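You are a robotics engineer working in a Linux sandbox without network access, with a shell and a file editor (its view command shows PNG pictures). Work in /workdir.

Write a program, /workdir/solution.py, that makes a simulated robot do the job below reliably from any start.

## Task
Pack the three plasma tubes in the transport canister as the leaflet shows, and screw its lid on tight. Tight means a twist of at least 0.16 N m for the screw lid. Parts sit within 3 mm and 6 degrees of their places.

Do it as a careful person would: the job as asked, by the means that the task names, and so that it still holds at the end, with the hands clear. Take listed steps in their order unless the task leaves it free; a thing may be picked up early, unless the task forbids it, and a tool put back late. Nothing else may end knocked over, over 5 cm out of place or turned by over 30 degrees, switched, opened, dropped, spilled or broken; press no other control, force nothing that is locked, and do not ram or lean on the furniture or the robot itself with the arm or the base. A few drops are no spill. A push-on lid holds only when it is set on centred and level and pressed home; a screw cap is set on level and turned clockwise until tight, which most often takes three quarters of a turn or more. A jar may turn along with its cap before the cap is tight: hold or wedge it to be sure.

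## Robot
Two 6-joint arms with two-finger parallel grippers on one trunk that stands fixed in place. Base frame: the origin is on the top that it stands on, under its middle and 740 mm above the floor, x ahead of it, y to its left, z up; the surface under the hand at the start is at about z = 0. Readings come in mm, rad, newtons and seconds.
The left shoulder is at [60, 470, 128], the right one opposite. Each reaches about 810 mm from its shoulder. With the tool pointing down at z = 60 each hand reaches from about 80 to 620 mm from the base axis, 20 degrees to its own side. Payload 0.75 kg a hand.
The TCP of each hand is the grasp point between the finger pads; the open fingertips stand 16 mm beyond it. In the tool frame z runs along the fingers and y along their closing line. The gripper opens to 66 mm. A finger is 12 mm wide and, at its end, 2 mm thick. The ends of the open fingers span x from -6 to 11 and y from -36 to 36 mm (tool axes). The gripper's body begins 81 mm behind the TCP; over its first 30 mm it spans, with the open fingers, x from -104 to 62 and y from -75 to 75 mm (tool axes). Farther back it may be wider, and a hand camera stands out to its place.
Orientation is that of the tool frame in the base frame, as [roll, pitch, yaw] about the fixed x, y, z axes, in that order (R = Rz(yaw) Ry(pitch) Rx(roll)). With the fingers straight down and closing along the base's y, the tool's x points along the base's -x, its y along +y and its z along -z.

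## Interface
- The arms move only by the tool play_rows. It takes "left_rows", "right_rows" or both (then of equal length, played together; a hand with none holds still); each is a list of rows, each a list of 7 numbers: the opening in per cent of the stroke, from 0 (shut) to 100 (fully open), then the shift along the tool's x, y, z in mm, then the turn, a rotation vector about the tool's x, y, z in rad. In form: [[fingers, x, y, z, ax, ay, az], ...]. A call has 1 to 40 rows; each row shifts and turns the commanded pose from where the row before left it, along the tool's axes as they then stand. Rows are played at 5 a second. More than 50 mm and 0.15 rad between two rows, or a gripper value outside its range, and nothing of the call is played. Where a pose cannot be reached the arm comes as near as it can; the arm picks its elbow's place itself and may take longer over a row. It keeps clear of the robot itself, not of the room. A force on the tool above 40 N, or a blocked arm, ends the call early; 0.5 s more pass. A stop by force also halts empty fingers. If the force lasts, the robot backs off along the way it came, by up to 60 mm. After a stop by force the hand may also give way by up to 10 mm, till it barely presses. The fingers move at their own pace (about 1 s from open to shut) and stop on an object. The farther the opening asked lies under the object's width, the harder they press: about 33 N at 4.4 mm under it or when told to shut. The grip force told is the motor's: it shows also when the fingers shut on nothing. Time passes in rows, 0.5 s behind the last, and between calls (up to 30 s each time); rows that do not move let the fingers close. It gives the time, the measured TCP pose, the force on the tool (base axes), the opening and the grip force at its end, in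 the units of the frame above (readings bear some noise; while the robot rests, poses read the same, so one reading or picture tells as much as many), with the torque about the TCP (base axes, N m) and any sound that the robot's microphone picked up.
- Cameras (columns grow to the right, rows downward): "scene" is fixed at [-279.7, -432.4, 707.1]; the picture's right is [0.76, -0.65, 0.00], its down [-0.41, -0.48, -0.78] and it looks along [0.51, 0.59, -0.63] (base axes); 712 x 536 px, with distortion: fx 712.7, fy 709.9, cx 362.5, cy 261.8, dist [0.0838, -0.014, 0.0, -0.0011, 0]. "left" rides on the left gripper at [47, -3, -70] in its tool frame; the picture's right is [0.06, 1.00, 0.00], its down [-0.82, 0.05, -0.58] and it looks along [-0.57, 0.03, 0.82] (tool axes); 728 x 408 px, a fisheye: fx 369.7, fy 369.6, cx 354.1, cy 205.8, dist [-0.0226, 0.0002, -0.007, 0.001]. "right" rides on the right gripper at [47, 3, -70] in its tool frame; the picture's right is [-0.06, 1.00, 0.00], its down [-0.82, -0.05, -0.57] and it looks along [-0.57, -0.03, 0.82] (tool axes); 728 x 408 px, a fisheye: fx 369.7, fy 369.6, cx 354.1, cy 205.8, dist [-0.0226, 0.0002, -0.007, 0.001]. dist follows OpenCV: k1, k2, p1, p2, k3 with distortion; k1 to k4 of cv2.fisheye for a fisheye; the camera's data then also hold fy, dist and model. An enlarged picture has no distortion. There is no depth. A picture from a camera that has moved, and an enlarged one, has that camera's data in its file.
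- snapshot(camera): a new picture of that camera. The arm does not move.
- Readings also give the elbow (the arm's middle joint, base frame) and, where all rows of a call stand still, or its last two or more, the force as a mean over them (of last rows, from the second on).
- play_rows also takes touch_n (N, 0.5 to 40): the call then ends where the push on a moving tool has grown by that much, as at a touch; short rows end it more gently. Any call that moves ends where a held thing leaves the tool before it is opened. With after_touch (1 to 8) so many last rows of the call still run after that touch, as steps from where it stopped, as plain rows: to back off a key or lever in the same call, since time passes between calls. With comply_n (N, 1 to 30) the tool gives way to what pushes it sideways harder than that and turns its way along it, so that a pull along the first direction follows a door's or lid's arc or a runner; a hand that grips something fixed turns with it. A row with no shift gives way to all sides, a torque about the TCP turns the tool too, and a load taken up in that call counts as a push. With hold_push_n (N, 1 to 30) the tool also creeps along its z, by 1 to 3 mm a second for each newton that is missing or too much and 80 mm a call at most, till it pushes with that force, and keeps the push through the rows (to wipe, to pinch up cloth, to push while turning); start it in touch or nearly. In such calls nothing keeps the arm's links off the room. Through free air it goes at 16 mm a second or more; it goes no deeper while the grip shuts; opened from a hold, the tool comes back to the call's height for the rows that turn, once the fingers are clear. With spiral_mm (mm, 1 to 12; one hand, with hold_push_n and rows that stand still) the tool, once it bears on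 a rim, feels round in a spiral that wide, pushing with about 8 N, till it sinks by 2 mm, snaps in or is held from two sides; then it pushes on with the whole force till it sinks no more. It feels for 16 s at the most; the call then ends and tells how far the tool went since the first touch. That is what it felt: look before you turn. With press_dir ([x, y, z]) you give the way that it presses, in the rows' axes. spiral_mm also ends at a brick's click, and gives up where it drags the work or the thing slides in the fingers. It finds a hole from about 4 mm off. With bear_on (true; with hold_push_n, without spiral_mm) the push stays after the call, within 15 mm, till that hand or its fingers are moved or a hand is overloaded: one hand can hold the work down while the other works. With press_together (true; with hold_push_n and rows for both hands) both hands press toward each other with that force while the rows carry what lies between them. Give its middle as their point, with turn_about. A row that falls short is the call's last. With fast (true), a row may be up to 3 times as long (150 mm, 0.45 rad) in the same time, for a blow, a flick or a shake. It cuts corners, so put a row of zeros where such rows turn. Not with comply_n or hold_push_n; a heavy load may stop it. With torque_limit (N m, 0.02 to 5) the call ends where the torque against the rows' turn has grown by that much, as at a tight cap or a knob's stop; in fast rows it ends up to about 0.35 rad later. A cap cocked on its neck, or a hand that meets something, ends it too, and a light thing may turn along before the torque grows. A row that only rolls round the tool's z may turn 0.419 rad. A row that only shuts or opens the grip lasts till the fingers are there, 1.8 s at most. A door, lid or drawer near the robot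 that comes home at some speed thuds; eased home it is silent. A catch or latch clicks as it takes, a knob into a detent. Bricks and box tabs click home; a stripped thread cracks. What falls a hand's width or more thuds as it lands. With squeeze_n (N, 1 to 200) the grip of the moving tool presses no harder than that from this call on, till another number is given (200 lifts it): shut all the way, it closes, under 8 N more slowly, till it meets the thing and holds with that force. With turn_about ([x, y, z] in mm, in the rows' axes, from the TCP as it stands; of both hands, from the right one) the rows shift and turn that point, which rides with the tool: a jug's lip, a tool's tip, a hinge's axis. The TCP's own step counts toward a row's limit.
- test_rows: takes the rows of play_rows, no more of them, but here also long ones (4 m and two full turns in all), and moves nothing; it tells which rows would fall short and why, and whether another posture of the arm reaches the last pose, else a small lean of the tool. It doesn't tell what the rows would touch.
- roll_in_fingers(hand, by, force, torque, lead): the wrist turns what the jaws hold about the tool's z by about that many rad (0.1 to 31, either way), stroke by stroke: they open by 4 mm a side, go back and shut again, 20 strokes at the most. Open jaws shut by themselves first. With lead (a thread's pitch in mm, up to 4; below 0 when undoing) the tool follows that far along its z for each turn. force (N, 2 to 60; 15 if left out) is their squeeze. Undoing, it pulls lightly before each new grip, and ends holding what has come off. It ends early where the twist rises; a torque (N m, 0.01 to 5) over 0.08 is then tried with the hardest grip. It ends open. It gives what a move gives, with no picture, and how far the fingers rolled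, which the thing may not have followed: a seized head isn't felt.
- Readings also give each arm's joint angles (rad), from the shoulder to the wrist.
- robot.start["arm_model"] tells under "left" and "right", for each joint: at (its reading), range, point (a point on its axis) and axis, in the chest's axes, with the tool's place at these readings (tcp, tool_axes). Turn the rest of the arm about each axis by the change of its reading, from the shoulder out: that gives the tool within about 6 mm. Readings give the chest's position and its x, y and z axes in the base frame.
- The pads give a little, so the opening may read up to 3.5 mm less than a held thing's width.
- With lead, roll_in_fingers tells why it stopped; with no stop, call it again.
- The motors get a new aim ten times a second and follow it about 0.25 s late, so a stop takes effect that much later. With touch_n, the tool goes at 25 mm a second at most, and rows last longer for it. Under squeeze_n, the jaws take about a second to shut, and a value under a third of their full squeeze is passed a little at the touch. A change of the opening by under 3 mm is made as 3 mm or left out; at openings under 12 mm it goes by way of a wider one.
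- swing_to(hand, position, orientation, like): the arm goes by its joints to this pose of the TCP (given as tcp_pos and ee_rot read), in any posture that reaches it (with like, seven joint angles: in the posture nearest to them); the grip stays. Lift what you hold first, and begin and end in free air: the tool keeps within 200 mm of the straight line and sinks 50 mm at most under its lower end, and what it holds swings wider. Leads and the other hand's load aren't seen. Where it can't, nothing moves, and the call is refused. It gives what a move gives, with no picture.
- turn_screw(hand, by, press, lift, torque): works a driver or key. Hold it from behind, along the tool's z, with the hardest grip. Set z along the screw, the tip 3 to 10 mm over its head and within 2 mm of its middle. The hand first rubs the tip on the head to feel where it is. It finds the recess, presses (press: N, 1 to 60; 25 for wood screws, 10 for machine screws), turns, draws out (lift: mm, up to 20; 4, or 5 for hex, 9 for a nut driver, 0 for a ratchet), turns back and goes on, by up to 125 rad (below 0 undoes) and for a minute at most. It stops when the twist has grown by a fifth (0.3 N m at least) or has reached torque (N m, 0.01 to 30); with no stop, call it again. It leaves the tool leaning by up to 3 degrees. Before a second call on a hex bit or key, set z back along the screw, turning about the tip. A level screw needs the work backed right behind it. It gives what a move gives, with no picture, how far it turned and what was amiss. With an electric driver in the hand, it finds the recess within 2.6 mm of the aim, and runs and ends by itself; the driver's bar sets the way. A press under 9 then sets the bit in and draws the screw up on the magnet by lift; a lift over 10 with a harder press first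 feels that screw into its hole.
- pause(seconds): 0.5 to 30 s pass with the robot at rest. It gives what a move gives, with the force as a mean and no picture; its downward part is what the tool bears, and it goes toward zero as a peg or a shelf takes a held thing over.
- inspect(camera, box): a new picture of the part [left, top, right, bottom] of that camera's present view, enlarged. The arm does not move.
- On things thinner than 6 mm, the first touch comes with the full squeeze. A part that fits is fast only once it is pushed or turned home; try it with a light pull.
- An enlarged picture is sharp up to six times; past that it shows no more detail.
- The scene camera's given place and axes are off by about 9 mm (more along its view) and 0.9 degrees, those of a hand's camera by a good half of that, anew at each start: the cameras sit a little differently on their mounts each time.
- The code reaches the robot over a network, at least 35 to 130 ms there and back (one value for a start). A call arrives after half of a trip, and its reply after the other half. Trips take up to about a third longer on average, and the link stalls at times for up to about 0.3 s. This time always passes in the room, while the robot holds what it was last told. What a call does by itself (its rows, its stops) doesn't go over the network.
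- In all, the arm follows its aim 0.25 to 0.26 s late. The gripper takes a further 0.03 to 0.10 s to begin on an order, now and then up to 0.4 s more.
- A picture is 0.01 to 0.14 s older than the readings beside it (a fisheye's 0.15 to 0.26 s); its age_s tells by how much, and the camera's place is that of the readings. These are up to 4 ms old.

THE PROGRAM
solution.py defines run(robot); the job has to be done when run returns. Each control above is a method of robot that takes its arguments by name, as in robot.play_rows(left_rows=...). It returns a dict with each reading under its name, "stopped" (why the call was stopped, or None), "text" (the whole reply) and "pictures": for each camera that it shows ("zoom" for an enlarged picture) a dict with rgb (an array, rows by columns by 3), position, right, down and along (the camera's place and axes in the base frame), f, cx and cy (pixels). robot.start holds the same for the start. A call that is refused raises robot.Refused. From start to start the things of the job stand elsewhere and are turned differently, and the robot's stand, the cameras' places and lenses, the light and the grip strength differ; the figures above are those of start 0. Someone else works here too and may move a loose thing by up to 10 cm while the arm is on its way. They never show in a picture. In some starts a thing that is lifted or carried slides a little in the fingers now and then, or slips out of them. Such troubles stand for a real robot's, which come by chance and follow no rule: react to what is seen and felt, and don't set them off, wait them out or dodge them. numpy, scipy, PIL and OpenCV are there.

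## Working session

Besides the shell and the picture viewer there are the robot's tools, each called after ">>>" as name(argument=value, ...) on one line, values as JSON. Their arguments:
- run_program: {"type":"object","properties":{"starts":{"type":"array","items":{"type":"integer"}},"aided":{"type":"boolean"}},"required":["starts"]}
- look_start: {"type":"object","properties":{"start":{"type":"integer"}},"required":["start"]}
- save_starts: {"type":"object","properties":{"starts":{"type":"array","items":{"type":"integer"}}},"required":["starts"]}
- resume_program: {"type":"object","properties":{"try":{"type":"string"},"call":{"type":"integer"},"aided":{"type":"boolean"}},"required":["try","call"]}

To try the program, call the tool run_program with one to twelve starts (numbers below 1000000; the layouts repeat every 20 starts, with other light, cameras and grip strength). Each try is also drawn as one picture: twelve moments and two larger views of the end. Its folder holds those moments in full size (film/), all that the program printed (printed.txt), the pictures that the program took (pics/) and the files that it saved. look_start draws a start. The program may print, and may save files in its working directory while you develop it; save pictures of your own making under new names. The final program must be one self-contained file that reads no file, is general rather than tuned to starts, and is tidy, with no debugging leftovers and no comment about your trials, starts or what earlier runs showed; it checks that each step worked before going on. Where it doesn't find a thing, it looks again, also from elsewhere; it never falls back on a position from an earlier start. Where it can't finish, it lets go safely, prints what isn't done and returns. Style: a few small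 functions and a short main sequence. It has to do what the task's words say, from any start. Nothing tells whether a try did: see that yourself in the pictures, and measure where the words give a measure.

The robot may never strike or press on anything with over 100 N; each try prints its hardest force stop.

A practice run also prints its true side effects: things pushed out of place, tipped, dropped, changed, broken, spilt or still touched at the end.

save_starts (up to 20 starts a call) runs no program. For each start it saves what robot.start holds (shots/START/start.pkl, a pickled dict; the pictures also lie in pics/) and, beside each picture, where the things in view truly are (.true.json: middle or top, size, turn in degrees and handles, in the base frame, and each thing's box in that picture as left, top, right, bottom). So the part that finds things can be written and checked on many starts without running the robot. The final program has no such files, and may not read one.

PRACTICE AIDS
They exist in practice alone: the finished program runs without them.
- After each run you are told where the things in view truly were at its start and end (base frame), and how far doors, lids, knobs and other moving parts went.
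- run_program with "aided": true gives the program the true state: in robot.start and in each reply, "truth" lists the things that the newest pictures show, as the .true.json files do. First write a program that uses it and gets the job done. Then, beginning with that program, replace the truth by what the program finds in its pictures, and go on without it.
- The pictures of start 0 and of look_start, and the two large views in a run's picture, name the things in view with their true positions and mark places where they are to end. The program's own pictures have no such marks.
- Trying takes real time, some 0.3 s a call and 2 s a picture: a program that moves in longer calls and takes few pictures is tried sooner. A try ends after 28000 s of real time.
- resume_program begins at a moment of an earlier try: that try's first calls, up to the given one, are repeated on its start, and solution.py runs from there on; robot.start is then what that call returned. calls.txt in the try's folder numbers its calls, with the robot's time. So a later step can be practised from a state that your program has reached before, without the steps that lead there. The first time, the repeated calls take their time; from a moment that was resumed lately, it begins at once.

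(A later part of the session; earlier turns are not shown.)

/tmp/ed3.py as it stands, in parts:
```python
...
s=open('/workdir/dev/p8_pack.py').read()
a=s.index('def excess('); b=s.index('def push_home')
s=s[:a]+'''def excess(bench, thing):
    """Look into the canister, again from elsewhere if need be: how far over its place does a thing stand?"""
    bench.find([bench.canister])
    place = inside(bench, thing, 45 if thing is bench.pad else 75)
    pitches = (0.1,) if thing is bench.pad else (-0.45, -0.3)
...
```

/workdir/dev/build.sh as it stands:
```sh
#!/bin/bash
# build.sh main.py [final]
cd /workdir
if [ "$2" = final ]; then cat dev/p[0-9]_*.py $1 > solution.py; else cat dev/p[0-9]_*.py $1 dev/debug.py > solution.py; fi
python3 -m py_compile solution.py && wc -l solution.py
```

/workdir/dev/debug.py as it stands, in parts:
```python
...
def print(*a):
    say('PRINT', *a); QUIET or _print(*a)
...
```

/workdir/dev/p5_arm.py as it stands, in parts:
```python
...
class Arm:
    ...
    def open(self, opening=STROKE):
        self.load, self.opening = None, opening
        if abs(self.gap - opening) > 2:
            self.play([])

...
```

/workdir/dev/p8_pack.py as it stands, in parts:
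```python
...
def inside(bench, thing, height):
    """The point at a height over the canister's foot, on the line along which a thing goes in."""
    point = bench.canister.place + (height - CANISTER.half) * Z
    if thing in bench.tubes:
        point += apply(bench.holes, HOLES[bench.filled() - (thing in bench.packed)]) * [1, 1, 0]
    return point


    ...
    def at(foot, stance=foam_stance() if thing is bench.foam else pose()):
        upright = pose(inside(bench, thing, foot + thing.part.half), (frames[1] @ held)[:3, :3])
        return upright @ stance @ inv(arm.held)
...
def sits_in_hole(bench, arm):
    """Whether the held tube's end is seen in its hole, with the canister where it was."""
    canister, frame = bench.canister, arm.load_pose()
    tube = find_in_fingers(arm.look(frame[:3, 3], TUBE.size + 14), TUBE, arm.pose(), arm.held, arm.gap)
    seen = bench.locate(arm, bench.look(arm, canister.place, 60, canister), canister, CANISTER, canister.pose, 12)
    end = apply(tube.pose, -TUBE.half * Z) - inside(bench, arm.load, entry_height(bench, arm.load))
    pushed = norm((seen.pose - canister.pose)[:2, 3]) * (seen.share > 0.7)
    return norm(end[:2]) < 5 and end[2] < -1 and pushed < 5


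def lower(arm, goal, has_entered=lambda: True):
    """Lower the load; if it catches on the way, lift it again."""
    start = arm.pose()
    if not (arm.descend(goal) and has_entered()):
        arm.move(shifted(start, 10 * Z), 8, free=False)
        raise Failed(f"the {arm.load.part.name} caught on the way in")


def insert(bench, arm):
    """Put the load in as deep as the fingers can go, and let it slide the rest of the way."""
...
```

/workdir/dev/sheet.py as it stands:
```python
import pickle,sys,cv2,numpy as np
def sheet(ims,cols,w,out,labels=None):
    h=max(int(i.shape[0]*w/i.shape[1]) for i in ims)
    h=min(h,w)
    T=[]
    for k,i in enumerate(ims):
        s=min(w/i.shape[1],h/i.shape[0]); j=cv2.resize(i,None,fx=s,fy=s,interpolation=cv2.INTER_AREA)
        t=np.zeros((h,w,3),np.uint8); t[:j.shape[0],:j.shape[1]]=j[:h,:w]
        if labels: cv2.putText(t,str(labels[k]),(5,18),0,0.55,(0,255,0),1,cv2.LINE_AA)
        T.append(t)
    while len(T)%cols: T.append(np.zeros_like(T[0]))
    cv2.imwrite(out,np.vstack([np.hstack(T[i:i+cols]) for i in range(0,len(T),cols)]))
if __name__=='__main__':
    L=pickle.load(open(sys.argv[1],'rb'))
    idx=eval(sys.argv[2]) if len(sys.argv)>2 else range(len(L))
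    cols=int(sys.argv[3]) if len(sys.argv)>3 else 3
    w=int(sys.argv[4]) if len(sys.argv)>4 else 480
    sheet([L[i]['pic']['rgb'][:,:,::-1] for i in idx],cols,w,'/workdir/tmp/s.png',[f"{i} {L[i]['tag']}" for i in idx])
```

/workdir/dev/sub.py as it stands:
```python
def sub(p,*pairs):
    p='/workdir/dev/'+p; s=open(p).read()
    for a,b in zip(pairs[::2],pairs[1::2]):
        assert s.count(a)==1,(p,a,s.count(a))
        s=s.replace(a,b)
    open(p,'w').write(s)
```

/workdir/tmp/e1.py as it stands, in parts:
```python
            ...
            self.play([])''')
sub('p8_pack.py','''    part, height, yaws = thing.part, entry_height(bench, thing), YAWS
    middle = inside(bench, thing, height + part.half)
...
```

```bash
cd /workdir/dev; python3 - <<'EOF'
from sub import sub
sub('p8_pack.py','''    pushed = norm((seen.pose - canister.pose)[:2, 3]) * (seen.share > 0.7)
    return norm(end[:2]) < 5 and end[2] < -1 and pushed < 5
''','''    pushed = seen.share > 0.7 and seen.visible > 0.3 and norm((seen.pose - canister.pose)[:2, 3]) > 5
    return norm(end[:2]) < 5 and end[2] < -1 and not pushed
''','''    if thing in bench.tubes:
        lower(arm, at(entry_height''','''    if thing in bench.tubes:               # beside its hole it would tip the canister: try with its end first
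        lower(arm, at(entry_height''')
EOF
cd ..; dev/build.sh dev/main.py final; cp solution.py dev/final_solution.py; mkdir -p dev/old9; cp dev/p[1-8]_*.py dev/main.py dev/debug.py solution.py dev/old9/; awk 'length>120{print FILENAME": "FNR}' solution.py; python3 -m pyflakes solution.py 2>&1 | head; grep -n "#" solution.py | cut -c1-150; grep -nE "open\(['\"]|pickle|truth|import" solution.py; md5sum solution.py
```

```text
1746 solution.py
python3.13: No module named pyflakes
29:# ---------------------------------------------------------------- geometry
97:# ---------------------------------------------------------------- arm model
103:STIFFNESS = np.array([43, 265, 227, 10, 37, 10.0])        # of the joints, in N m to a rad
106:TIP = 16.0                                 # the fingertips' place along the tool's z
107:PAD_X = 3.5                                # the middle of the finger pads along the tool's x
141:    return FRICTION - np.outer([8.8e-5, 2.4e-5], np.eye(6)[1]) * (out - 400)     # the shoulder's grows with its load
156:# ---------------------------------------------------------------- edge fitting
158:BRIGHT = np.array([1, 1, 1]) / 3          # tints: weights on the logarithms of red, green, blue
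164:ANY = np.zeros(3)                         # an edge between any two colours
325:# ---------------------------------------------------------------- the parts
389:SHEET = np.array([[0, -210, 2], [0, 210, 2], [151, 210, 263], [151, -210, 263.0]])     # the leaflet, leaning back
398:REVERSIBLE = PAD, FOAM                     # either end may be on top
400:# Heights of the middles of the packed parts, and of the lid when set on and when screwed down.
402:THREAD = 0.52                              # mm of travel to a rad
405:# ---------------------------------------------------------------- finding parts in a picture
412:# A way for a part to lie about: its possible axes, the height of its tinted piece, and how that looks from
413:# above: at a height (level), a tint is stronger on one circle (inner) than on another (outer).
414:# A part that is perched lies on the canister.
532:# ---------------------------------------------------------------- arms
603:    def merit(found):                      # a tube's cap alone is easier to match than its cap and body
616:        self.drag = np.zeros((2, 6))       # what the joints' friction has beyond its usual values
619:        self.attempts = 0                  # to bring the load in with the present grip
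621:        self.aim, self.adrift = self.q.copy(), True      # the commanded joints, and whether they are a guess
660:    # ---- moving
760:    # ---- looking
810:# ---------------------------------------------------------------- the bench: what lies where, and room to move
815:SAFE_HEIGHT = 118.0                        # over everything on the table but the lid on the canister
817:BERTH = 10.0                               # the room left round the leaflet
818:FENCE = pose(360 * X)                      # the hands do not reach past this till the leaflet has been seen
820:REACH = 525.0                              # from a shoulder, for a tool that points down over the canister
890:        self.visited, self.shunned = pose(), []    # the last pose gone to, and those after which a step failed
920:    # ---- room
965:    # ---- travelling
1007:    # ---- looking
1022:        axes = [Z] if arm.calibrated else [Z] + leaning(6, 6)      # an arm that is not calibrated sees things askew
1099:# ---------------------------------------------------------------- getting ready
1157:    with suppress(Missing):                # the other arm may yet see them
1181:# ---------------------------------------------------------------- picking up and putting down
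1183:PITCHES = (0, 15, -15, 30, -30, 45, -45, 60, -60), (120, -120, 135, -135, 150, -150), (90, -90)      # best first
1266:    if tilt and part is TUBE:              # it is easiest to take when it lies across, with its cap outward
1293:    if thing.part is TUBE and 90 in pitches:       # square across, it can be taken by its body too
1312:    if thing.part is TUBE:                 # the hand will lean outward to take it again
1383:# ---------------------------------------------------------------- packing
1386:LOWEST_TIPS = {PAD.name: 64, FOAM.name: 68, TUBE.name: 103}      # clear of the rim and of the other tubes
1387:TIGHT = 0.36                               # N m: well over the 0.16 asked, as the wrist's friction blurs the reading
1388:WOUND_BACK = 2.6                           # the wrist's roll at the start of a stroke on the lid
1485:    if thing is bench.foam:                # it fits closely: dip one edge in, then stand it up against the wall
1491:    if thing in bench.tubes:               # beside its hole it would tip the canister: try with its end first
1521:        if found.share > 0.7 and norm(off[:2]) < 10:       # not the tube beside it
1531:        return None                        # the thing may lie on the canister and hide it
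1576:    if high > 3 and thing is not bench.pad:     # the foam will push the pad down
1581:# ---------------------------------------------------------------- the lid
1603:        check_load(arm)                    # it has slid down in the fingers, or the turn will centre it
1611:    lid.lies, bench.canister.pose = (LID_ON_CANISTER,), None     # from now on the lid stands for both
1662:        if peaks[-1] > TIGHT or sum(peak > 0.7 * TIGHT for peak in peaks) > 3:     # or the fingers slip
1722:# ---------------------------------------------------------------- the job
6:import itertools
7:from collections import namedtuple
8:from contextlib import suppress
9:from functools import partial
11:import cv2
12:import numpy as np
13:from numpy.linalg import inv, norm
14:from scipy.optimize import least_squares
15:from scipy.spatial.transform import Rotation
87ed07ae44ba1539a09a27d69caa1a56  solution.py
```

>>> run_program(starts=[210,211,212,213,214,215,216,217,218,219])

```text
start 210: the program ran to its end; ended at 786 s after 350 calls; force stops 0; side effects: none; picture: runs/066_start210/film.png
truly, at the start (base frame, mm): transport canister middle [184.0, 5.0, 31.0], turned -82.0 degrees; absorbent pad middle [77.0, 278.0, 18.0], turned 103.0 degrees; foam insert middle [258.0, 293.0, 25.0], turned 90.0 degrees; plasma tube middle [113.0, 170.0, 51.0], turned -90.0 degrees; plasma tube middle [153.0, 170.0, 51.0], turned -90.0 degrees; plasma tube middle [193.0, 170.0, 51.0], turned -90.0 degrees; screw lid middle [173.0, -202.0, 36.0], turned 42.0 degrees; canister leaflet middle [401.0, -26.0, 133.0], turned -96.0 degrees; tube board middle [148.0, 210.0, 19.0], turned -90.0 degrees; lid board middle [98.0, -176.0, 7.0], turned -75.0 degrees
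truly, at the end (base frame, mm): transport canister middle [189.0, 2.0, 31.0], turned -102.0 degrees; absorbent pad middle [188.0, 1.0, 12.0], turned 95.0 degrees; foam insert middle [189.0, 1.0, 45.0], turned 81.0 degrees; plasma tube middle [201.0, 0.0, 61.0], turned -110.0 degrees; plasma tube middle [185.0, 12.0, 61.0], turned -109.0 degrees; plasma tube middle [182.0, -8.0, 61.0], turned -129.0 degrees; screw lid middle [189.0, 2.0, 80.0], turned -158.0 degrees; tube board middle [148.0, 210.0, 19.0], turned -90.0 degrees; lid board middle [98.0, -176.0, 7.0], turned -75.0 degrees; canister leaflet middle [401.0, -26.0, 133.0], turned -96.0 degrees
The lid has taken a twist of 0.42 N m.
The canister is packed and its lid is tight.

start 211: the program ran to its end; ended at 876 s after 402 calls; force stops 0; side effects: none; picture: runs/066_start211/film.png
truly, at the start (base frame, mm): transport canister middle [88.0, 46.0, 31.0], turned -89.0 degrees; absorbent pad middle [3.0, 279.0, 18.0], turned -17.0 degrees; foam insert middle [189.0, 349.0, 30.0], turned 161.0 degrees; plasma tube middle [50.0, 220.0, 51.0], turned -90.0 degrees; plasma tube middle [90.0, 220.0, 51.0], turned -90.0 degrees; plasma tube middle [130.0, 220.0, 51.0], turned -90.0 degrees; screw lid middle [66.0, -110.0, 41.0], turned 85.0 degrees; tube board middle [85.0, 260.0, 19.0], turned -90.0 degrees; canister leaflet middle [355.0, -45.0, 133.0], turned -84.0 degrees
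truly, at the end (base frame, mm): transport canister middle [121.0, 32.0, 31.0], turned -109.0 degrees; foam insert middle [122.0, 32.0, 45.0], turned 96.0 degrees; plasma tube middle [117.0, 20.0, 61.0], turned -93.0 degrees; plasma tube middle [134.0, 33.0, 61.0], turned -109.0 degrees; screw lid middle [121.0, 32.0, 80.0], turned -160.0 degrees; tube board middle [85.0, 260.0, 19.0], turned -90.0 degrees; lid board middle [33.0, -140.0, 7.0], turned -90.0 degrees; canister leaflet middle [355.0, -45.0, 133.0], turned -84.0 degrees
The lid has taken a twist of 0.52 N m.
The canister is packed and its lid is tight.

start 212: the program ran to its end; ended at 834 s after 371 calls; force stops 0; side effects: none; picture: runs/066_start212/film.png
truly, at the start (base frame, mm): transport canister middle [202.0, -77.0, 31.0], turned -88.0 degrees; absorbent pad middle [63.0, 179.0, 18.0], turned -175.0 degrees; foam insert middle [255.0, 224.0, 25.0], turned -41.0 degrees; plasma tube middle [110.0, 120.0, 51.0], turned -91.0 degrees; plasma tube middle [150.0, 120.0, 51.0], turned -91.0 degrees; plasma tube middle [190.0, 119.0, 51.0], turned -91.0 degrees; screw lid middle [169.0, -190.0, 42.0], turned 59.0 degrees; canister leaflet middle [447.0, -103.0, 133.0], turned -85.0 degrees; lid board middle [185.0, -225.0, 7.0], turned -105.0 degrees; tube board middle [145.0, 160.0, 19.0], turned -91.0 degrees
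truly, at the end (base frame, mm): transport canister middle [193.0, -30.0, 31.0], turned -107.0 degrees; foam insert middle [193.0, -30.0, 45.0], turned -49.0 degrees; plasma tube middle [191.0, -18.0, 61.0], turned -112.0 degrees; plasma tube middle [185.0, -37.0, 61.0], turned -127.0 degrees; screw lid middle [193.0, -30.0, 80.0], turned -137.0 degrees; lid board middle [193.0, -228.0, 7.0], turned -111.0 degrees; tube board middle [145.0, 160.0, 19.0], turned -91.0 degrees; canister leaflet middle [447.0, -103.0, 133.0], turned -85.0 degrees
The lid has taken a twist of 0.37 N m.
The canister is packed and its lid is tight.

start 213: the program ran to its end; ended at 896 s after 408 calls; force stops 0; side effects: none; picture: runs/066_start213/film.png
truly, at the start (base frame, mm): transport canister middle [170.0, 76.0, 31.0], turned -75.0 degrees; absorbent pad middle [165.0, 334.0, 17.0], turned 12.0 degrees; foam insert middle [242.0, 364.0, 30.0], turned -2.0 degrees; plasma tube middle [163.0, 212.0, 51.0], turned -79.0 degrees; plasma tube middle [202.0, 220.0, 51.0], turned -79.0 degrees; plasma tube middle [241.0, 227.0, 51.0], turned -79.0 degrees; screw lid middle [142.0, -159.0, 38.0], turned -58.0 degrees; tube board middle [190.0, 258.0, 19.0], turned -79.0 degrees; lid board middle [203.0, -122.0, 7.0], turned -70.0 degrees
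truly, at the end (base frame, mm): transport canister middle [159.0, 16.0, 31.0], turned -95.0 degrees; absorbent pad middle [159.0, 17.0, 12.0], turned 78.0 degrees; foam insert middle [159.0, 16.0, 45.0], turned -88.0 degrees; plasma tube middle [166.0, 6.0, 61.0], turned -100.0 degrees; plasma tube middle [165.0, 27.0, 61.0], turned -119.0 degrees; plasma tube middle [147.0, 15.0, 61.0], turned -129.0 degrees; screw lid middle [159.0, 16.0, 80.0], turned 88.0 degrees; tube board middle [190.0, 258.0, 19.0], turned -79.0 degrees; lid board middle [203.0, -122.0, 7.0], turned -70.0 degrees; canister leaflet middle [425.0, -22.0, 133.0], turned -84.0 degrees
The lid has taken a twist of 0.46 N m.
The canister is packed and its lid is tight.

start 214: the program ran to its end; ended at 872 s after 401 calls; force stops 0; side effects: none; picture: runs/066_start214/film.png
truly, at the start (base frame, mm): transport canister middle [146.0, 59.0, 31.0], turned -87.0 degrees; absorbent pad middle [33.0, 186.0, 17.0], turned 175.0 degrees; foam insert middle [168.0, 372.0, 25.0], turned -3.0 degrees; plasma tube middle [87.0, 193.0, 51.0], turned -84.0 degrees; plasma tube middle [127.0, 197.0, 51.0], turned -84.0 degrees; plasma tube middle [167.0, 201.0, 51.0], turned -84.0 degrees; screw lid middle [54.0, -89.0, 37.0], turned -166.0 degrees
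truly, at the end (base frame, mm): transport canister middle [146.0, 30.0, 31.0], turned -106.0 degrees; foam insert middle [147.0, 30.0, 45.0], turned -96.0 degrees; plasma tube middle [152.0, 19.0, 61.0], turned -103.0 degrees; plasma tube middle [153.0, 41.0, 61.0], turned -102.0 degrees; screw lid middle [146.0, 30.0, 80.0], turned 47.0 degrees; tube board middle [118.0, 236.0, 19.0], turned -84.0 degrees; lid board middle [62.0, -157.0, 7.0], turned -125.0 degrees
the left arm was stopped; trying again
The lid has taken a twist of 0.37 N m.
The canister is packed and its lid is tight.

start 215: the program ran to its end; ended at 889 s after 416 calls; force stops 0; side effects: none; picture: runs/066_start215/film.png
truly, at the start (base frame, mm): transport canister middle [143.0, -27.0, 31.0], turned -81.0 degrees; absorbent pad middle [67.0, 139.0, 15.0], turned 108.0 degrees; foam insert middle [229.0, 290.0, 32.0], turned 111.0 degrees; plasma tube middle [128.0, 165.0, 51.0], turned -92.0 degrees; plasma tube middle [168.0, 164.0, 51.0], turned -92.0 degrees; plasma tube middle [207.0, 162.0, 51.0], turned -92.0 degrees; screw lid middle [247.0, -176.0, 30.0], turned 94.0 degrees; canister leaflet middle [438.0, -18.0, 133.0], turned -80.0 degrees; lid board middle [151.0, -171.0, 7.0], turned -88.0 degrees; tube board middle [164.0, 204.0, 19.0], turned -92.0 degrees
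truly, at the end (base frame, mm): transport canister middle [141.0, -27.0, 31.0], turned -99.0 degrees; foam insert middle [142.0, -27.0, 45.0], turned 59.0 degrees; plasma tube middle [130.0, -33.0, 61.0], turned -124.0 degrees; screw lid middle [141.0, -27.0, 80.0], turned 125.0 degrees; tube board middle [164.0, 204.0, 19.0], turned -92.0 degrees; lid board middle [151.0, -171.0, 7.0], turned -88.0 degrees
the lid lies differently; trying again
The lid has taken a twist of 0.36 N m.
The canister is packed and its lid is tight.

start 216: the program ran to its end; ended at 825 s after 380 calls; force stops 0; side effects: none; picture: runs/066_start216/film.png
truly, at the start (base frame, mm): transport canister middle [140.0, 2.0, 31.0], turned -104.0 degrees; absorbent pad middle [85.0, 229.0, 18.0], turned -82.0 degrees; foam insert middle [269.0, 235.0, 25.0], turned -66.0 degrees; plasma tube middle [95.0, 160.0, 51.0], turned -82.0 degrees; plasma tube middle [135.0, 165.0, 51.0], turned -82.0 degrees; plasma tube middle [174.0, 171.0, 51.0], turned -82.0 degrees; screw lid middle [89.0, -220.0, 41.0], turned -30.0 degrees; canister leaflet middle [383.0, -36.0, 133.0], turned -96.0 degrees; tube board middle [124.0, 204.0, 19.0], turned -82.0 degrees; lid board middle [114.0, -198.0, 7.0], turned -76.0 degrees
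truly, at the end (base frame, mm): transport canister middle [136.0, -4.0, 31.0], turned -129.0 degrees; absorbent pad middle [137.0, -4.0, 12.0], turned -94.0 degrees; foam insert middle [137.0, -4.0, 45.0], turned 172.0 degrees; plasma tube middle [126.0, -9.0, 61.0], turned -107.0 degrees; plasma tube middle [146.0, -12.0, 61.0], turned -106.0 degrees; plasma tube middle [138.0, 8.0, 61.0], turned -121.0 degrees; screw lid middle [136.0, -4.0, 80.0], turned 128.0 degrees; tube board middle [124.0, 204.0, 19.0], turned -82.0 degrees; lid board middle [121.0, -199.0, 7.0], turned -85.0 degrees; canister leaflet middle [383.0, -36.0, 133.0], turned -96.0 degrees
The lid has taken a twist of 0.37 N m.
The canister is packed and its lid is tight.

start 217: the program ran to its end; ended at 866 s after 401 calls; force stops 0; side effects: none; picture: runs/066_start217/film.png
truly, at the start (base frame, mm): transport canister middle [207.0, -105.0, 31.0], turned -64.0 degrees; absorbent pad middle [120.0, 122.0, 18.0], turned -80.0 degrees; foam insert middle [212.0, 204.0, 30.0], turned -32.0 degrees; plasma tube middle [132.0, 53.0, 51.0], turned -80.0 degrees; plasma tube middle [172.0, 60.0, 51.0], turned -80.0 degrees; plasma tube middle [211.0, 67.0, 51.0], turned -80.0 degrees; screw lid middle [100.0, -273.0, 37.0], turned 74.0 degrees; canister leaflet middle [387.0, -147.0, 133.0], turned -87.0 degrees; tube board middle [160.0, 99.0, 19.0], turned -80.0 degrees; lid board middle [176.0, -276.0, 7.0], turned -104.0 degrees
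truly, at the end (base frame, mm): transport canister middle [182.0, -36.0, 31.0], turned -85.0 degrees; absorbent pad middle [183.0, -36.0, 12.0], turned -110.0 degrees; foam insert middle [182.0, -35.0, 45.0], turned 171.0 degrees; plasma tube middle [192.0, -42.0, 61.0], turned -104.0 degrees; plasma tube middle [171.0, -39.0, 61.0], turned -116.0 degrees; screw lid middle [182.0, -36.0, 80.0], turned -158.0 degrees; lid board middle [176.0, -276.0, 7.0], turned -104.0 degrees; canister leaflet middle [387.0, -147.0, 133.0], turned -87.0 degrees; tube board middle [160.0, 99.0, 19.0], turned -80.0 degrees
the left hand does not get to its place; trying again
The lid has taken a twist of 0.40 N m.
The canister is packed and its lid is tight.

start 218: the program ran to its end; ended at 996 s after 441 calls; force stops 0; side effects: none; picture: runs/066_start218/film.png
truly, at the start (base frame, mm): transport canister middle [146.0, 54.0, 31.0], turned -119.0 degrees; absorbent pad middle [106.0, 338.0, 17.0], turned -115.0 degrees; foam insert middle [208.0, 324.0, 30.0], turned -13.0 degrees; plasma tube middle [63.0, 220.0, 51.0], turned -90.0 degrees; plasma tube middle [103.0, 220.0, 51.0], turned -90.0 degrees; plasma tube middle [143.0, 220.0, 51.0], turned -90.0 degrees; screw lid middle [103.0, -133.0, 41.0], turned -116.0 degrees; tube board middle [98.0, 260.0, 19.0], turned -90.0 degrees
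truly, at the end (base frame, mm): transport canister middle [103.0, 29.0, 31.0], turned -143.0 degrees; absorbent pad middle [104.0, 29.0, 12.0], turned -61.0 degrees; foam insert middle [104.0, 28.0, 45.0], turned -62.0 degrees; plasma tube middle [93.0, 22.0, 61.0], turned -128.0 degrees; plasma tube middle [114.0, 22.0, 61.0], turned -112.0 degrees; screw lid middle [103.0, 29.0, 80.0], turned 56.0 degrees; tube board middle [98.0, 260.0, 19.0], turned -90.0 degrees; lid board middle [55.0, -128.0, 7.0], turned -94.0 degrees; canister leaflet middle [384.0, -32.0, 133.0], turned -80.0 degrees
the canister is not where it was; trying again
The lid has taken a twist of 0.41 N m.
The canister is packed and its lid is tight.

start 219: the program ran to its end; ended at 810 s after 374 calls; force stops 0; side effects: none; picture: runs/066_start219/film.png
truly, at the start (base frame, mm): transport canister middle [134.0, 26.0, 31.0], turned -62.0 degrees; absorbent pad middle [7.0, 259.0, 16.0], turned 173.0 degrees; foam insert middle [200.0, 306.0, 25.0], turned 158.0 degrees; plasma tube middle [63.0, 170.0, 51.0], turned -90.0 degrees; plasma tube middle [103.0, 170.0, 51.0], turned -90.0 degrees; plasma tube middle [143.0, 170.0, 51.0], turned -90.0 degrees; screw lid middle [49.0, -191.0, 35.0], turned -135.0 degrees; canister leaflet middle [370.0, 83.0, 133.0], turned -95.0 degrees; tube board middle [98.0, 210.0, 19.0], turned -90.0 degrees
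truly, at the end (base frame, mm): transport canister middle [137.0, 22.0, 31.0], turned -82.0 degrees; foam insert middle [138.0, 22.0, 45.0], turned 117.0 degrees; plasma tube middle [148.0, 27.0, 61.0], turned -110.0 degrees; screw lid middle [137.0, 22.0, 80.0], turned 6.0 degrees; tube board middle [98.0, 210.0, 19.0], turned -90.0 degrees; lid board middle [127.0, -142.0, 7.0], turned -98.0 degrees; canister leaflet middle [370.0, 83.0, 133.0], turned -95.0 degrees
The lid has taken a twist of 0.39 N m.
The canister is packed and its lid is tight.
```

```bash
cd /workdir; cat dev/picsheet.py; ls runs/066_start210/pics | tail -8; cat > dev/verify.py <<'EOF'
"""sheet: last picture with the pad's yellow, and last picture with purple caps, of each run"""
import sys,glob,cv2,numpy as np; sys.path.insert(0,'/workdir/dev')
from sheet import sheet
ims=[];lab=[]
for run in sorted(glob.glob('/workdir/runs/'+sys.argv[1])):
    P=sorted(glob.glob(run+'/pics/*_zoom.png'),key=lambda p:int(p.split('/')[-1].split('_')[0])); S=[]
    for p in P:
        im=cv2.imread(p); l=np.log(cv2.resize(im,(120,120),interpolation=cv2.INTER_AREA)[25:95,25:95,::-1].astype(float)+12)
        S.append(((l@[-1.2,2.2,-1.0]>0.45).mean(),(l@[0.6,-1.2,0.6]>0.45).mean()))
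    S=np.array(S); a=np.where(S[:,0]>0.02)[0]; b=np.where(S[:,1]>0.02)[0]
    for i in a[-1],b[-1]:
        ims.append(cv2.imread(P[i])); lab.append(run.split('/')[-1][4:]+' '+P[i].split('/')[-1][:3])
sheet(ims,int(sys.argv[2]),int(sys.argv[3]),'/workdir/tmp/s.png',lab)
EOF
python3 dev/verify.py '066_*' 6 300
```

```text
import sys,cv2,numpy as np
sys.path.insert(0,'/workdir/dev')
from sheet import sheet
cols,w=int(sys.argv[1]),int(sys.argv[2]); ims=[];lab=[]
for a in sys.argv[3:]:
    r,ps=a.split(':'); r=r.replace('_','_start')
    for p in ps.split(','):
        im=cv2.imread(f'/workdir/runs/{r}/pics/{int(p):03d}_zoom.png'); g=np.clip(170/np.percentile(im,90),1,3)
        ims.append(np.clip(im*g,0,255).astype(np.uint8)); lab.append(f'{r} {p}')
sheet(ims,cols,w,'/workdir/tmp/s.png',lab)
324_zoom.json
324_zoom.png
339_zoom.json
339_zoom.png
346_zoom.json
346_zoom.png
394_zoom.json
394_zoom.png
```

View /workdir/tmp/s.png

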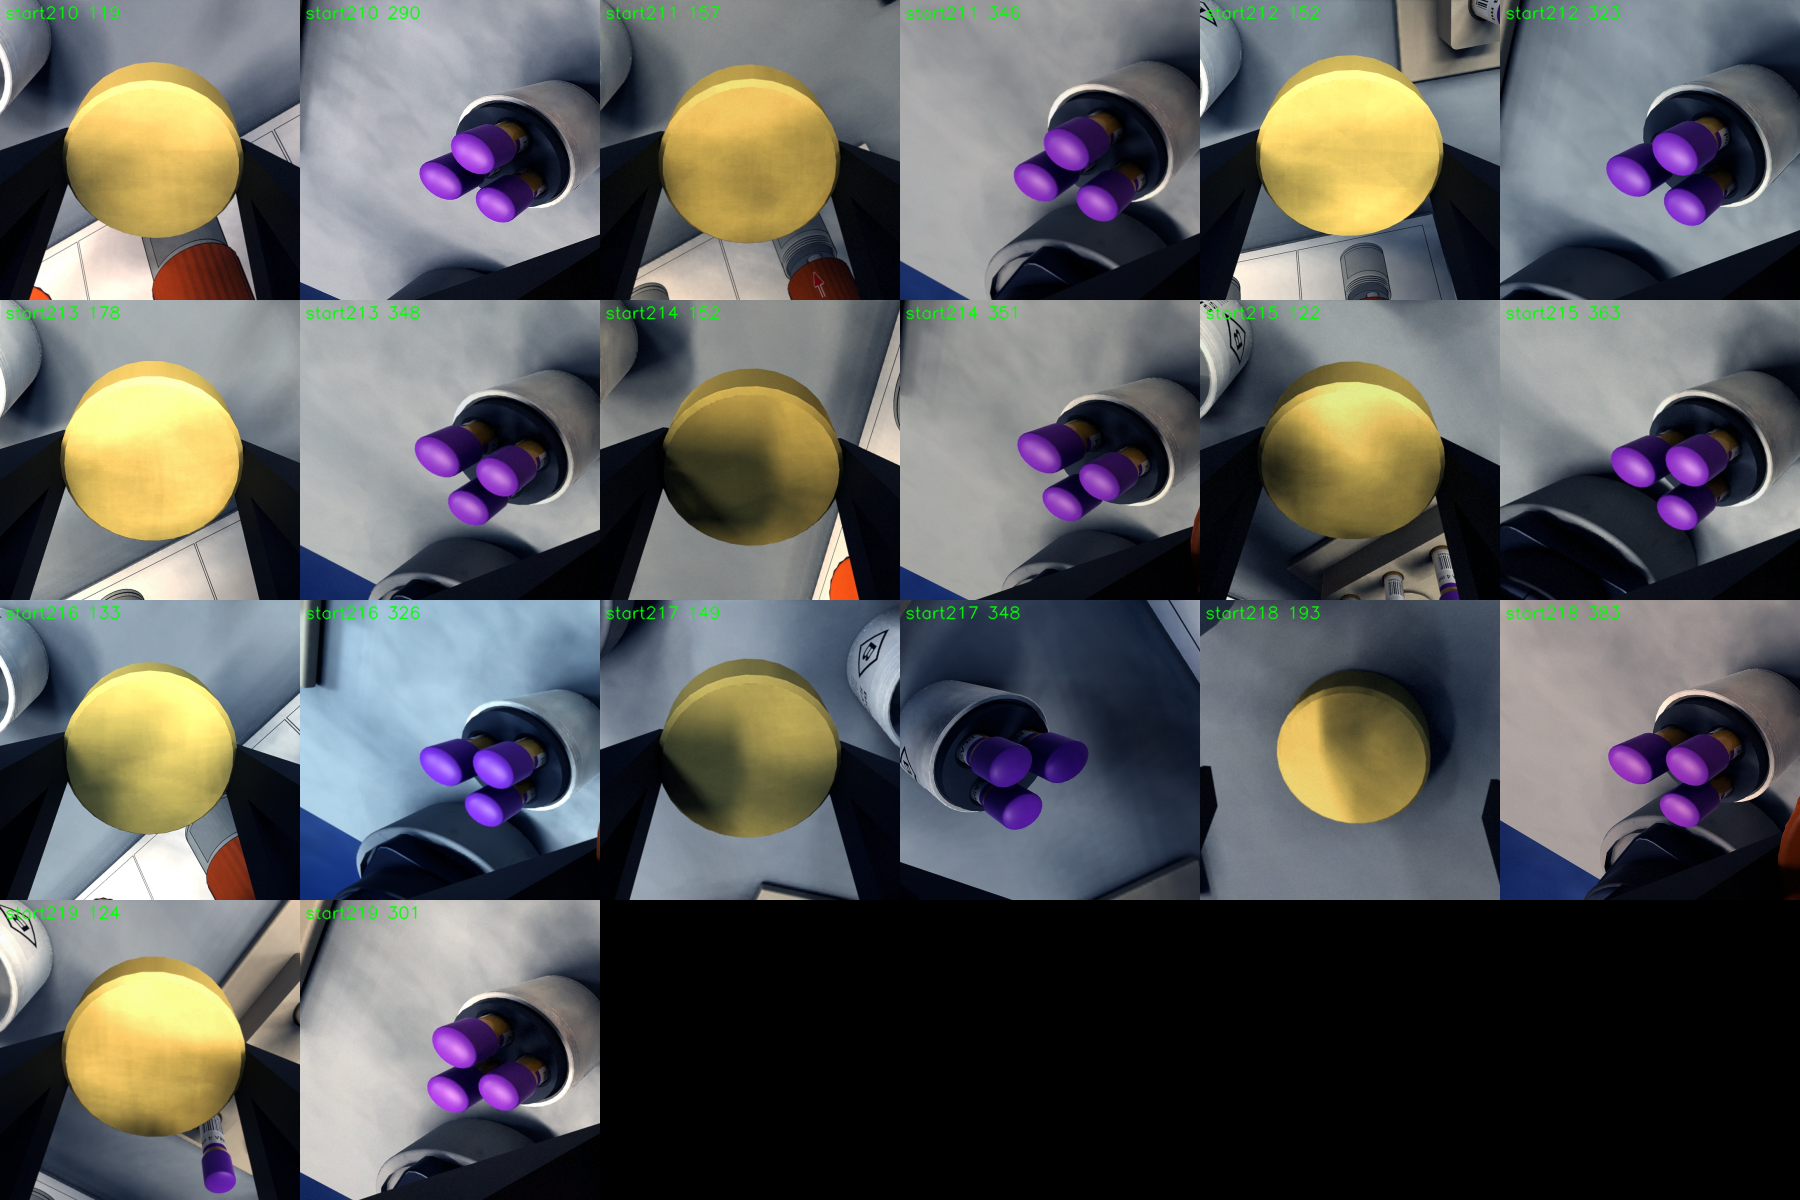

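```bash
cd /workdir; ls runs/066_start217; head -5 runs/066_start217/calls.txt | cut -c1-250; cat runs/066_start217/printed.txt; python3 - <<'EOF'
import re
L=open('/workdir/runs/066_start217/calls.txt').read().split('\n')
# longest runs of play_rows without a picture
run=0
for i,l in enumerate(L):
    if 'play_rows' in l and 'left' in l: run+=1
    else:
        if run>=9: print(i-run,run,L[i-run][:100])
        run=0
EOF
```

```text
calls.txt
film
film.png
pics
printed.txt
solution.py
1 6.6 s play_rows
2 7.4 s swing_to
3 9.1 s play_rows
4 9.2 s inspect
5 14.0 s play_rows
the left hand does not get to its place; trying again
The lid has taken a twist of 0.40 N m.
The canister is packed and its lid is tight.
```

>>> run_program(starts=[220,221,222,223,224,225,226,227,228,229])

```text
start 220: the program ran to its end; ended at 929 s after 425 calls; force stops 0; side effects: none; picture: runs/067_start220/film.png
truly, at the start (base frame, mm): transport canister middle [179.0, 17.0, 31.0], turned -112.0 degrees; absorbent pad middle [112.0, 249.0, 18.0], turned -91.0 degrees; foam insert middle [262.0, 267.0, 25.0], turned 132.0 degrees; plasma tube middle [110.0, 179.0, 51.0], turned -91.0 degrees; plasma tube middle [150.0, 178.0, 51.0], turned -91.0 degrees; plasma tube middle [190.0, 177.0, 51.0], turned -91.0 degrees; screw lid middle [245.0, -232.0, 30.0], turned 177.0 degrees; canister leaflet middle [429.0, -20.0, 133.0], turned -111.0 degrees; lid board middle [142.0, -187.0, 7.0], turned -99.0 degrees; tube board middle [146.0, 218.0, 19.0], turned -91.0 degrees
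truly, at the end (base frame, mm): transport canister middle [181.0, 13.0, 31.0], turned -132.0 degrees; absorbent pad middle [181.0, 12.0, 12.0], turned -96.0 degrees; foam insert middle [181.0, 13.0, 45.0], turned 125.0 degrees; plasma tube middle [182.0, 1.0, 61.0], turned -114.0 degrees; plasma tube middle [191.0, 21.0, 61.0], turned -85.0 degrees; screw lid middle [181.0, 13.0, 80.0], turned 6.0 degrees; tube board middle [146.0, 218.0, 19.0], turned -91.0 degrees; lid board middle [142.0, -187.0, 7.0], turned -99.0 degrees
The lid has taken a twist of 0.47 N m.
The canister is packed and its lid is tight.

start 221: the program ran to its end; ended at 840 s after 380 calls; force stops 0; side effects: none; picture: runs/067_start221/film.png
truly, at the start (base frame, mm): transport canister middle [171.0, -18.0, 31.0], turned -104.0 degrees; absorbent pad middle [112.0, 268.0, 18.0], turned -95.0 degrees; foam insert middle [234.0, 326.0, 25.0], turned 176.0 degrees; plasma tube middle [105.0, 199.0, 51.0], turned -95.0 degrees; plasma tube middle [145.0, 195.0, 51.0], turned -95.0 degrees; plasma tube middle [185.0, 192.0, 51.0], turned -95.0 degrees; screw lid middle [130.0, -248.0, 41.0], turned -73.0 degrees; canister leaflet middle [383.0, 17.0, 133.0], turned -93.0 degrees; tube board middle [144.0, 235.0, 19.0], turned -95.0 degrees; lid board middle [126.0, -206.0, 7.0], turned -117.0 degrees
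truly, at the end (base frame, mm): transport canister middle [176.0, -17.0, 31.0], turned -122.0 degrees; absorbent pad middle [175.0, -18.0, 12.0], turned -148.0 degrees; foam insert middle [176.0, -17.0, 45.0], turned 164.0 degrees; plasma tube middle [184.0, -26.0, 61.0], turned -100.0 degrees; plasma tube middle [179.0, -6.0, 61.0], turned -117.0 degrees; plasma tube middle [164.0, -20.0, 61.0], turned -130.0 degrees; screw lid middle [176.0, -17.0, 80.0], turned 90.0 degrees; tube board middle [144.0, 235.0, 19.0], turned -95.0 degrees; lid board middle [126.0, -206.0, 7.0], turned -117.0 degrees; canister leaflet middle [383.0, 17.0, 133.0], turned -93.0 degrees
The lid has taken a twist of 0.37 N m.
The canister is packed and its lid is tight.

start 222: the program ran to its end; ended at 801 s after 382 calls; force stops 0; side effects: none; picture: runs/067_start222/film.png
truly, at the start (base frame, mm): transport canister middle [101.0, -89.0, 31.0], turned -127.0 degrees; absorbent pad middle [43.0, 230.0, 18.0], turned 20.0 degrees; foam insert middle [175.0, 271.0, 30.0], turned -48.0 degrees; plasma tube middle [88.0, 132.0, 51.0], turned -87.0 degrees; plasma tube middle [128.0, 134.0, 51.0], turned -87.0 degrees; plasma tube middle [168.0, 136.0, 51.0], turned -87.0 degrees; screw lid middle [131.0, -206.0, 34.0], turned -111.0 degrees; canister leaflet middle [355.0, -152.0, 133.0], turned -84.0 degrees; tube board middle [121.0, 174.0, 19.0], turned -87.0 degrees; lid board middle [51.0, -278.0, 7.0], turned -78.0 degrees
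truly, at the end (base frame, mm): transport canister middle [107.0, -40.0, 31.0], turned -148.0 degrees; foam insert middle [107.0, -40.0, 45.0], turned -80.0 degrees; plasma tube middle [95.0, -41.0, 61.0], turned -121.0 degrees; screw lid middle [107.0, -40.0, 80.0], turned 69.0 degrees; lid board middle [51.0, -278.0, 7.0], turned -78.0 degrees; canister leaflet middle [355.0, -152.0, 133.0], turned -84.0 degrees; tube board middle [121.0, 174.0, 19.0], turned -87.0 degrees
The lid has taken a twist of 0.43 N m.
The canister is packed and its lid is tight.

start 223: the program ran to its end; ended at 761 s after 355 calls; force stops 0; side effects: none; picture: runs/067_start223/film.png
truly, at the start (base frame, mm): transport canister middle [117.0, -16.0, 31.0], turned -97.0 degrees; absorbent pad middle [20.0, 264.0, 18.0], turned 94.0 degrees; foam insert middle [203.0, 276.0, 30.0], turned 45.0 degrees; plasma tube middle [63.0, 170.0, 51.0], turned -90.0 degrees; plasma tube middle [103.0, 170.0, 51.0], turned -90.0 degrees; plasma tube middle [143.0, 170.0, 51.0], turned -90.0 degrees; screw lid middle [160.0, -145.0, 38.0], turned -35.0 degrees; canister leaflet middle [399.0, 15.0, 133.0], turned -106.0 degrees; tube board middle [98.0, 210.0, 19.0], turned -90.0 degrees
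truly, at the end (base frame, mm): transport canister middle [125.0, -23.0, 31.0], turned -113.0 degrees; absorbent pad middle [125.0, -24.0, 12.0], turned 93.0 degrees; foam insert middle [125.0, -23.0, 45.0], turned 17.0 degrees; plasma tube middle [133.0, -14.0, 61.0], turned -92.0 degrees; plasma tube middle [113.0, -20.0, 61.0], turned -122.0 degrees; plasma tube middle [128.0, -34.0, 61.0], turned -109.0 degrees; screw lid middle [125.0, -23.0, 80.0], turned 111.0 degrees; tube board middle [98.0, 210.0, 19.0], turned -90.0 degrees; lid board middle [108.0, -186.0, 7.0], turned -123.0 degrees; canister leaflet middle [399.0, 15.0, 133.0], turned -106.0 degrees
The lid has taken a twist of 0.38 N m.
The canister is packed and its lid is tight.

start 224: the program ran to its end; ended at 853 s after 377 calls; force stops 0; side effects: none; picture: runs/067_start224/film.png
truly, at the start (base frame, mm): transport canister middle [138.0, 3.0, 31.0], turned -81.0 degrees; absorbent pad middle [25.0, 285.0, 15.0], turned -113.0 degrees; foam insert middle [229.0, 280.0, 25.0], turned -86.0 degrees; plasma tube middle [40.0, 155.0, 51.0], turned -98.0 degrees; plasma tube middle [80.0, 149.0, 51.0], turned -98.0 degrees; plasma tube middle [119.0, 143.0, 51.0], turned -98.0 degrees; screw lid middle [57.0, -234.0, 41.0], turned -101.0 degrees; canister leaflet middle [368.0, 79.0, 133.0], turned -90.0 degrees; tube board middle [80.0, 189.0, 19.0], turned -98.0 degrees; lid board middle [51.0, -180.0, 7.0], turned -56.0 degrees
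truly, at the end (base frame, mm): transport canister middle [141.0, -2.0, 31.0], turned -100.0 degrees; foam insert middle [141.0, -1.0, 45.0], turned -113.0 degrees; screw lid middle [141.0, -2.0, 80.0], turned 65.0 degrees; tube board middle [80.0, 189.0, 19.0], turned -98.0 degrees; lid board middle [51.0, -180.0, 7.0], turned -56.0 degrees; canister leaflet middle [368.0, 79.0, 133.0], turned -90.0 degrees
the foam insert is not where it was; trying again
The lid has taken a twist of 0.38 N m.
The canister is packed and its lid is tight.

start 225: the program ran to its end; ended at 815 s after 375 calls; force stops 0; side effects: none; picture: runs/067_start225/film.png
truly, at the start (base frame, mm): transport canister middle [112.0, -29.0, 31.0], turned -83.0 degrees; absorbent pad middle [55.0, 135.0, 15.0], turned 136.0 degrees; foam insert middle [173.0, 279.0, 25.0], turned 34.0 degrees; plasma tube middle [112.0, 108.0, 51.0], turned -96.0 degrees; plasma tube middle [151.0, 104.0, 51.0], turned -96.0 degrees; plasma tube middle [191.0, 100.0, 51.0], turned -96.0 degrees; screw lid middle [78.0, -293.0, 37.0], turned -110.0 degrees; canister leaflet middle [380.0, 60.0, 133.0], turned -91.0 degrees; tube board middle [151.0, 144.0, 19.0], turned -96.0 degrees; lid board middle [29.0, -246.0, 7.0], turned -81.0 degrees
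truly, at the end (base frame, mm): transport canister middle [119.0, -31.0, 31.0], turned -100.0 degrees; absorbent pad middle [118.0, -31.0, 12.0], turned 153.0 degrees; foam insert middle [120.0, -31.0, 45.0], turned 35.0 degrees; plasma tube middle [126.0, -41.0, 61.0], turned 156.0 degrees; plasma tube middle [125.0, -20.0, 61.0], turned -116.0 degrees; plasma tube middle [108.0, -32.0, 61.0], turned -122.0 degrees; screw lid middle [119.0, -31.0, 80.0], turned 81.0 degrees; lid board middle [29.0, -246.0, 7.0], turned -81.0 degrees; tube board middle [151.0, 145.0, 19.0], turned -96.0 degrees; canister leaflet middle [380.0, 60.0, 133.0], turned -91.0 degrees
the tube caught on the way in; trying again
the lid is not where it was; trying again
The lid has taken a twist of 0.37 N m.
The canister is packed and its lid is tight.

start 226: the program ran to its end; ended at 910 s after 430 calls; force stops 0; side effects: none; picture: runs/067_start226/film.png
truly, at the start (base frame, mm): transport canister middle [126.0, -59.0, 31.0], turned -69.0 degrees; absorbent pad middle [21.0, 148.0, 18.0], turned -151.0 degrees; foam insert middle [176.0, 286.0, 30.0], turned -25.0 degrees; plasma tube middle [76.0, 129.0, 51.0], turned -76.0 degrees; plasma tube middle [114.0, 138.0, 51.0], turned -76.0 degrees; plasma tube middle [153.0, 148.0, 51.0], turned -76.0 degrees; screw lid middle [93.0, -288.0, 37.0], turned 121.0 degrees; canister leaflet middle [390.0, -61.0, 133.0], turned -102.0 degrees; tube board middle [100.0, 176.0, 19.0], turned -76.0 degrees; lid board middle [145.0, -246.0, 7.0], turned -94.0 degrees
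truly, at the end (base frame, mm): transport canister middle [130.0, -45.0, 31.0], turned -98.0 degrees; foam insert middle [130.0, -45.0, 45.0], turned -77.0 degrees; plasma tube middle [119.0, -48.0, 61.0], turned 5.0 degrees; plasma tube middle [138.0, -54.0, 61.0], turned -108.0 degrees; screw lid middle [130.0, -45.0, 80.0], turned -101.0 degrees; lid board middle [145.0, -246.0, 7.0], turned -94.0 degrees; tube board middle [100.0, 176.0, 19.0], turned -76.0 degrees; canister leaflet middle [390.0, -61.0, 133.0], turned -102.0 degrees
the tube caught on the way in; trying again
The lid has taken a twist of 0.55 N m.
The canister is packed and its lid is tight.

start 227: the program ran to its end; ended at 798 s after 374 calls; force stops 0; side effects: none; picture: runs/067_start227/film.png
truly, at the start (base frame, mm): transport canister middle [150.0, -119.0, 31.0], turned -106.0 degrees; absorbent pad middle [67.0, 121.0, 18.0], turned 168.0 degrees; foam insert middle [248.0, 203.0, 25.0], turned -126.0 degrees; plasma tube middle [108.0, 73.0, 51.0], turned -93.0 degrees; plasma tube middle [148.0, 72.0, 51.0], turned -93.0 degrees; plasma tube middle [188.0, 70.0, 51.0], turned -93.0 degrees; screw lid middle [94.0, -245.0, 35.0], turned 95.0 degrees; canister leaflet middle [413.0, -137.0, 133.0], turned -104.0 degrees; tube board middle [144.0, 112.0, 19.0], turned -93.0 degrees; lid board middle [161.0, -302.0, 7.0], turned -96.0 degrees
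truly, at the end (base frame, mm): transport canister middle [146.0, -40.0, 31.0], turned -124.0 degrees; absorbent pad middle [147.0, -41.0, 12.0], turned 163.0 degrees; foam insert middle [147.0, -41.0, 45.0], turned -146.0 degrees; plasma tube middle [140.0, -31.0, 61.0], turned -111.0 degrees; plasma tube middle [159.0, -40.0, 61.0], turned -114.0 degrees; plasma tube middle [142.0, -51.0, 61.0], turned -155.0 degrees; screw lid middle [146.0, -40.0, 80.0], turned -131.0 degrees; lid board middle [161.0, -302.0, 7.0], turned -96.0 degrees; canister leaflet middle [413.0, -137.0, 133.0], turned -104.0 degrees; tube board middle [144.0, 112.0, 19.0], turned -93.0 degrees
The lid has taken a twist of 0.40 N m.
The canister is packed and its lid is tight.

start 228: the program ran to its end; ended at 820 s after 376 calls; force stops 0; side effects: none; picture: runs/067_start228/film.png
truly, at the start (base frame, mm): transport canister middle [162.0, 31.0, 31.0], turned -67.0 degrees; absorbent pad middle [141.0, 259.0, 17.0], turned 109.0 degrees; foam insert middle [274.0, 290.0, 25.0], turned 178.0 degrees; plasma tube middle [64.0, 152.0, 51.0], turned -102.0 degrees; plasma tube middle [103.0, 144.0, 51.0], turned -102.0 degrees; plasma tube middle [142.0, 136.0, 51.0], turned -102.0 degrees; screw lid middle [167.0, -134.0, 30.0], turned 175.0 degrees; canister leaflet middle [452.0, -41.0, 133.0], turned -77.0 degrees; lid board middle [146.0, -223.0, 7.0], turned -94.0 degrees; tube board middle [106.0, 184.0, 19.0], turned -102.0 degrees
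truly, at the end (base frame, mm): transport canister middle [162.0, 26.0, 31.0], turned -85.0 degrees; absorbent pad middle [163.0, 26.0, 12.0], turned 31.0 degrees; foam insert middle [163.0, 26.0, 45.0], turned 114.0 degrees; plasma tube middle [161.0, 14.0, 61.0], turned -105.0 degrees; plasma tube middle [174.0, 31.0, 61.0], turned -104.0 degrees; plasma tube middle [153.0, 33.0, 61.0], turned -120.0 degrees; screw lid middle [162.0, 26.0, 80.0], turned 156.0 degrees; lid board middle [146.0, -223.0, 7.0], turned -94.0 degrees; tube board middle [106.0, 184.0, 19.0], turned -102.0 degrees; canister leaflet middle [452.0, -41.0, 133.0], turned -77.0 degrees
The lid has taken a twist of 0.37 N m.
The canister is packed and its lid is tight.

start 229: the program ran to its end; ended at 865 s after 386 calls; force stops 0; side effects: none; picture: runs/067_start229/film.png
truly, at the start (base frame, mm): transport canister middle [193.0, -27.0, 31.0], turned -59.0 degrees; absorbent pad middle [131.0, 274.0, 16.0], turned -120.0 degrees; foam insert middle [207.0, 262.0, 32.0], turned 123.0 degrees; plasma tube middle [56.0, 168.0, 51.0], turned -104.0 degrees; plasma tube middle [94.0, 159.0, 51.0], turned -104.0 degrees; plasma tube middle [133.0, 149.0, 51.0], turned -104.0 degrees; screw lid middle [96.0, -212.0, 35.0], turned 167.0 degrees; canister leaflet middle [411.0, 51.0, 133.0], turned -80.0 degrees; lid board middle [180.0, -197.0, 7.0], turned -118.0 degrees; tube board middle [99.0, 199.0, 19.0], turned -104.0 degrees
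truly, at the end (base frame, mm): transport canister middle [189.0, -33.0, 31.0], turned -81.0 degrees; foam insert middle [189.0, -33.0, 45.0], turned -6.0 degrees; screw lid middle [189.0, -33.0, 80.0], turned -63.0 degrees; lid board middle [180.0, -197.0, 7.0], turned -118.0 degrees; tube board middle [99.0, 199.0, 19.0], turned -104.0 degrees; canister leaflet middle [411.0, 51.0, 133.0], turned -80.0 degrees
the tube has left the fingers; looking in the canister
the tube is not in the canister; trying again
The lid has taken a twist of 0.60 N m.
The canister is packed and its lid is tight.
```

```bash
cd /workdir; sed -i 's/for i in a\[-1\],b\[-1\]:/for i in b[-1],:/' dev/verify.py; python3 dev/verify.py '067_*' 5 300; for s in 225 226 229; do echo == $s; python3 - <<EOF
import re
L=[l.split() for l in open('/workdir/runs/067_start$s/calls.txt')]
print(''.join({'play_rows':'.','inspect':'[%s]'%l[0],'swing_to':'s','pause':'P'}[l[3]] for l in L if len(l)>3 and 130<int(l[0])<300))
EOF
done; ls runs/067_start225/pics | grep png | tr '\n' ' ' | sed 's/_zoom.png//g'
```

```text
== 225
...............[146][147][148]..[151]..........[162][163][164].......[172][173]...[177][178][179].........[189][190]........[199][200]..[203].........[213][214][215]..........[226][227].......[235][236]..[239]..........[250][251][252]......[259][260].........[270][271]..[274]..[277].[279]..[282]......[289][290][291]........
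== 226
......[137][138]...[142]..........[153][154]..................[173][174][175]..[178]............[191][192][193].......[201][202]........[211][212]..[215].........[225][226][227]......[234][235].......[243][244]..[247]..........[258][259][260]..........[271][272][273].........[283][284]........[293][294]..[297]..
== 229
........[139][140][141]..[144].........[154][155][156].....[162][163].......[171][172]..[175]......P..s.[187][188]..[191][192]..[195][196]..[199][200]..[203].[205]..[208].........[218][219][220]..........[231][232].......[240][241]..[244].......[252][253][254]......[261][262].......[270][271]..[274]........[283][284][285].............s
000_left.png 000_right.png 000_scene.png 004 008 012 015 018 020 023 029 034 040 043 046 051 054 056 059 061 065 068 070 073 078 082 084 089 092 094 096 099 101 103 106 108 110 113 115 117 122 131 132 144 145 150 160 161 178 179 181 184 196 197 198 207 208 212 213 214 225 226 236 237 240 251 252 253 265 266 274 275 279 290 291 292 300 301 312 313 316 319 321 325 332 333 334 349 361 377 388 422 
```

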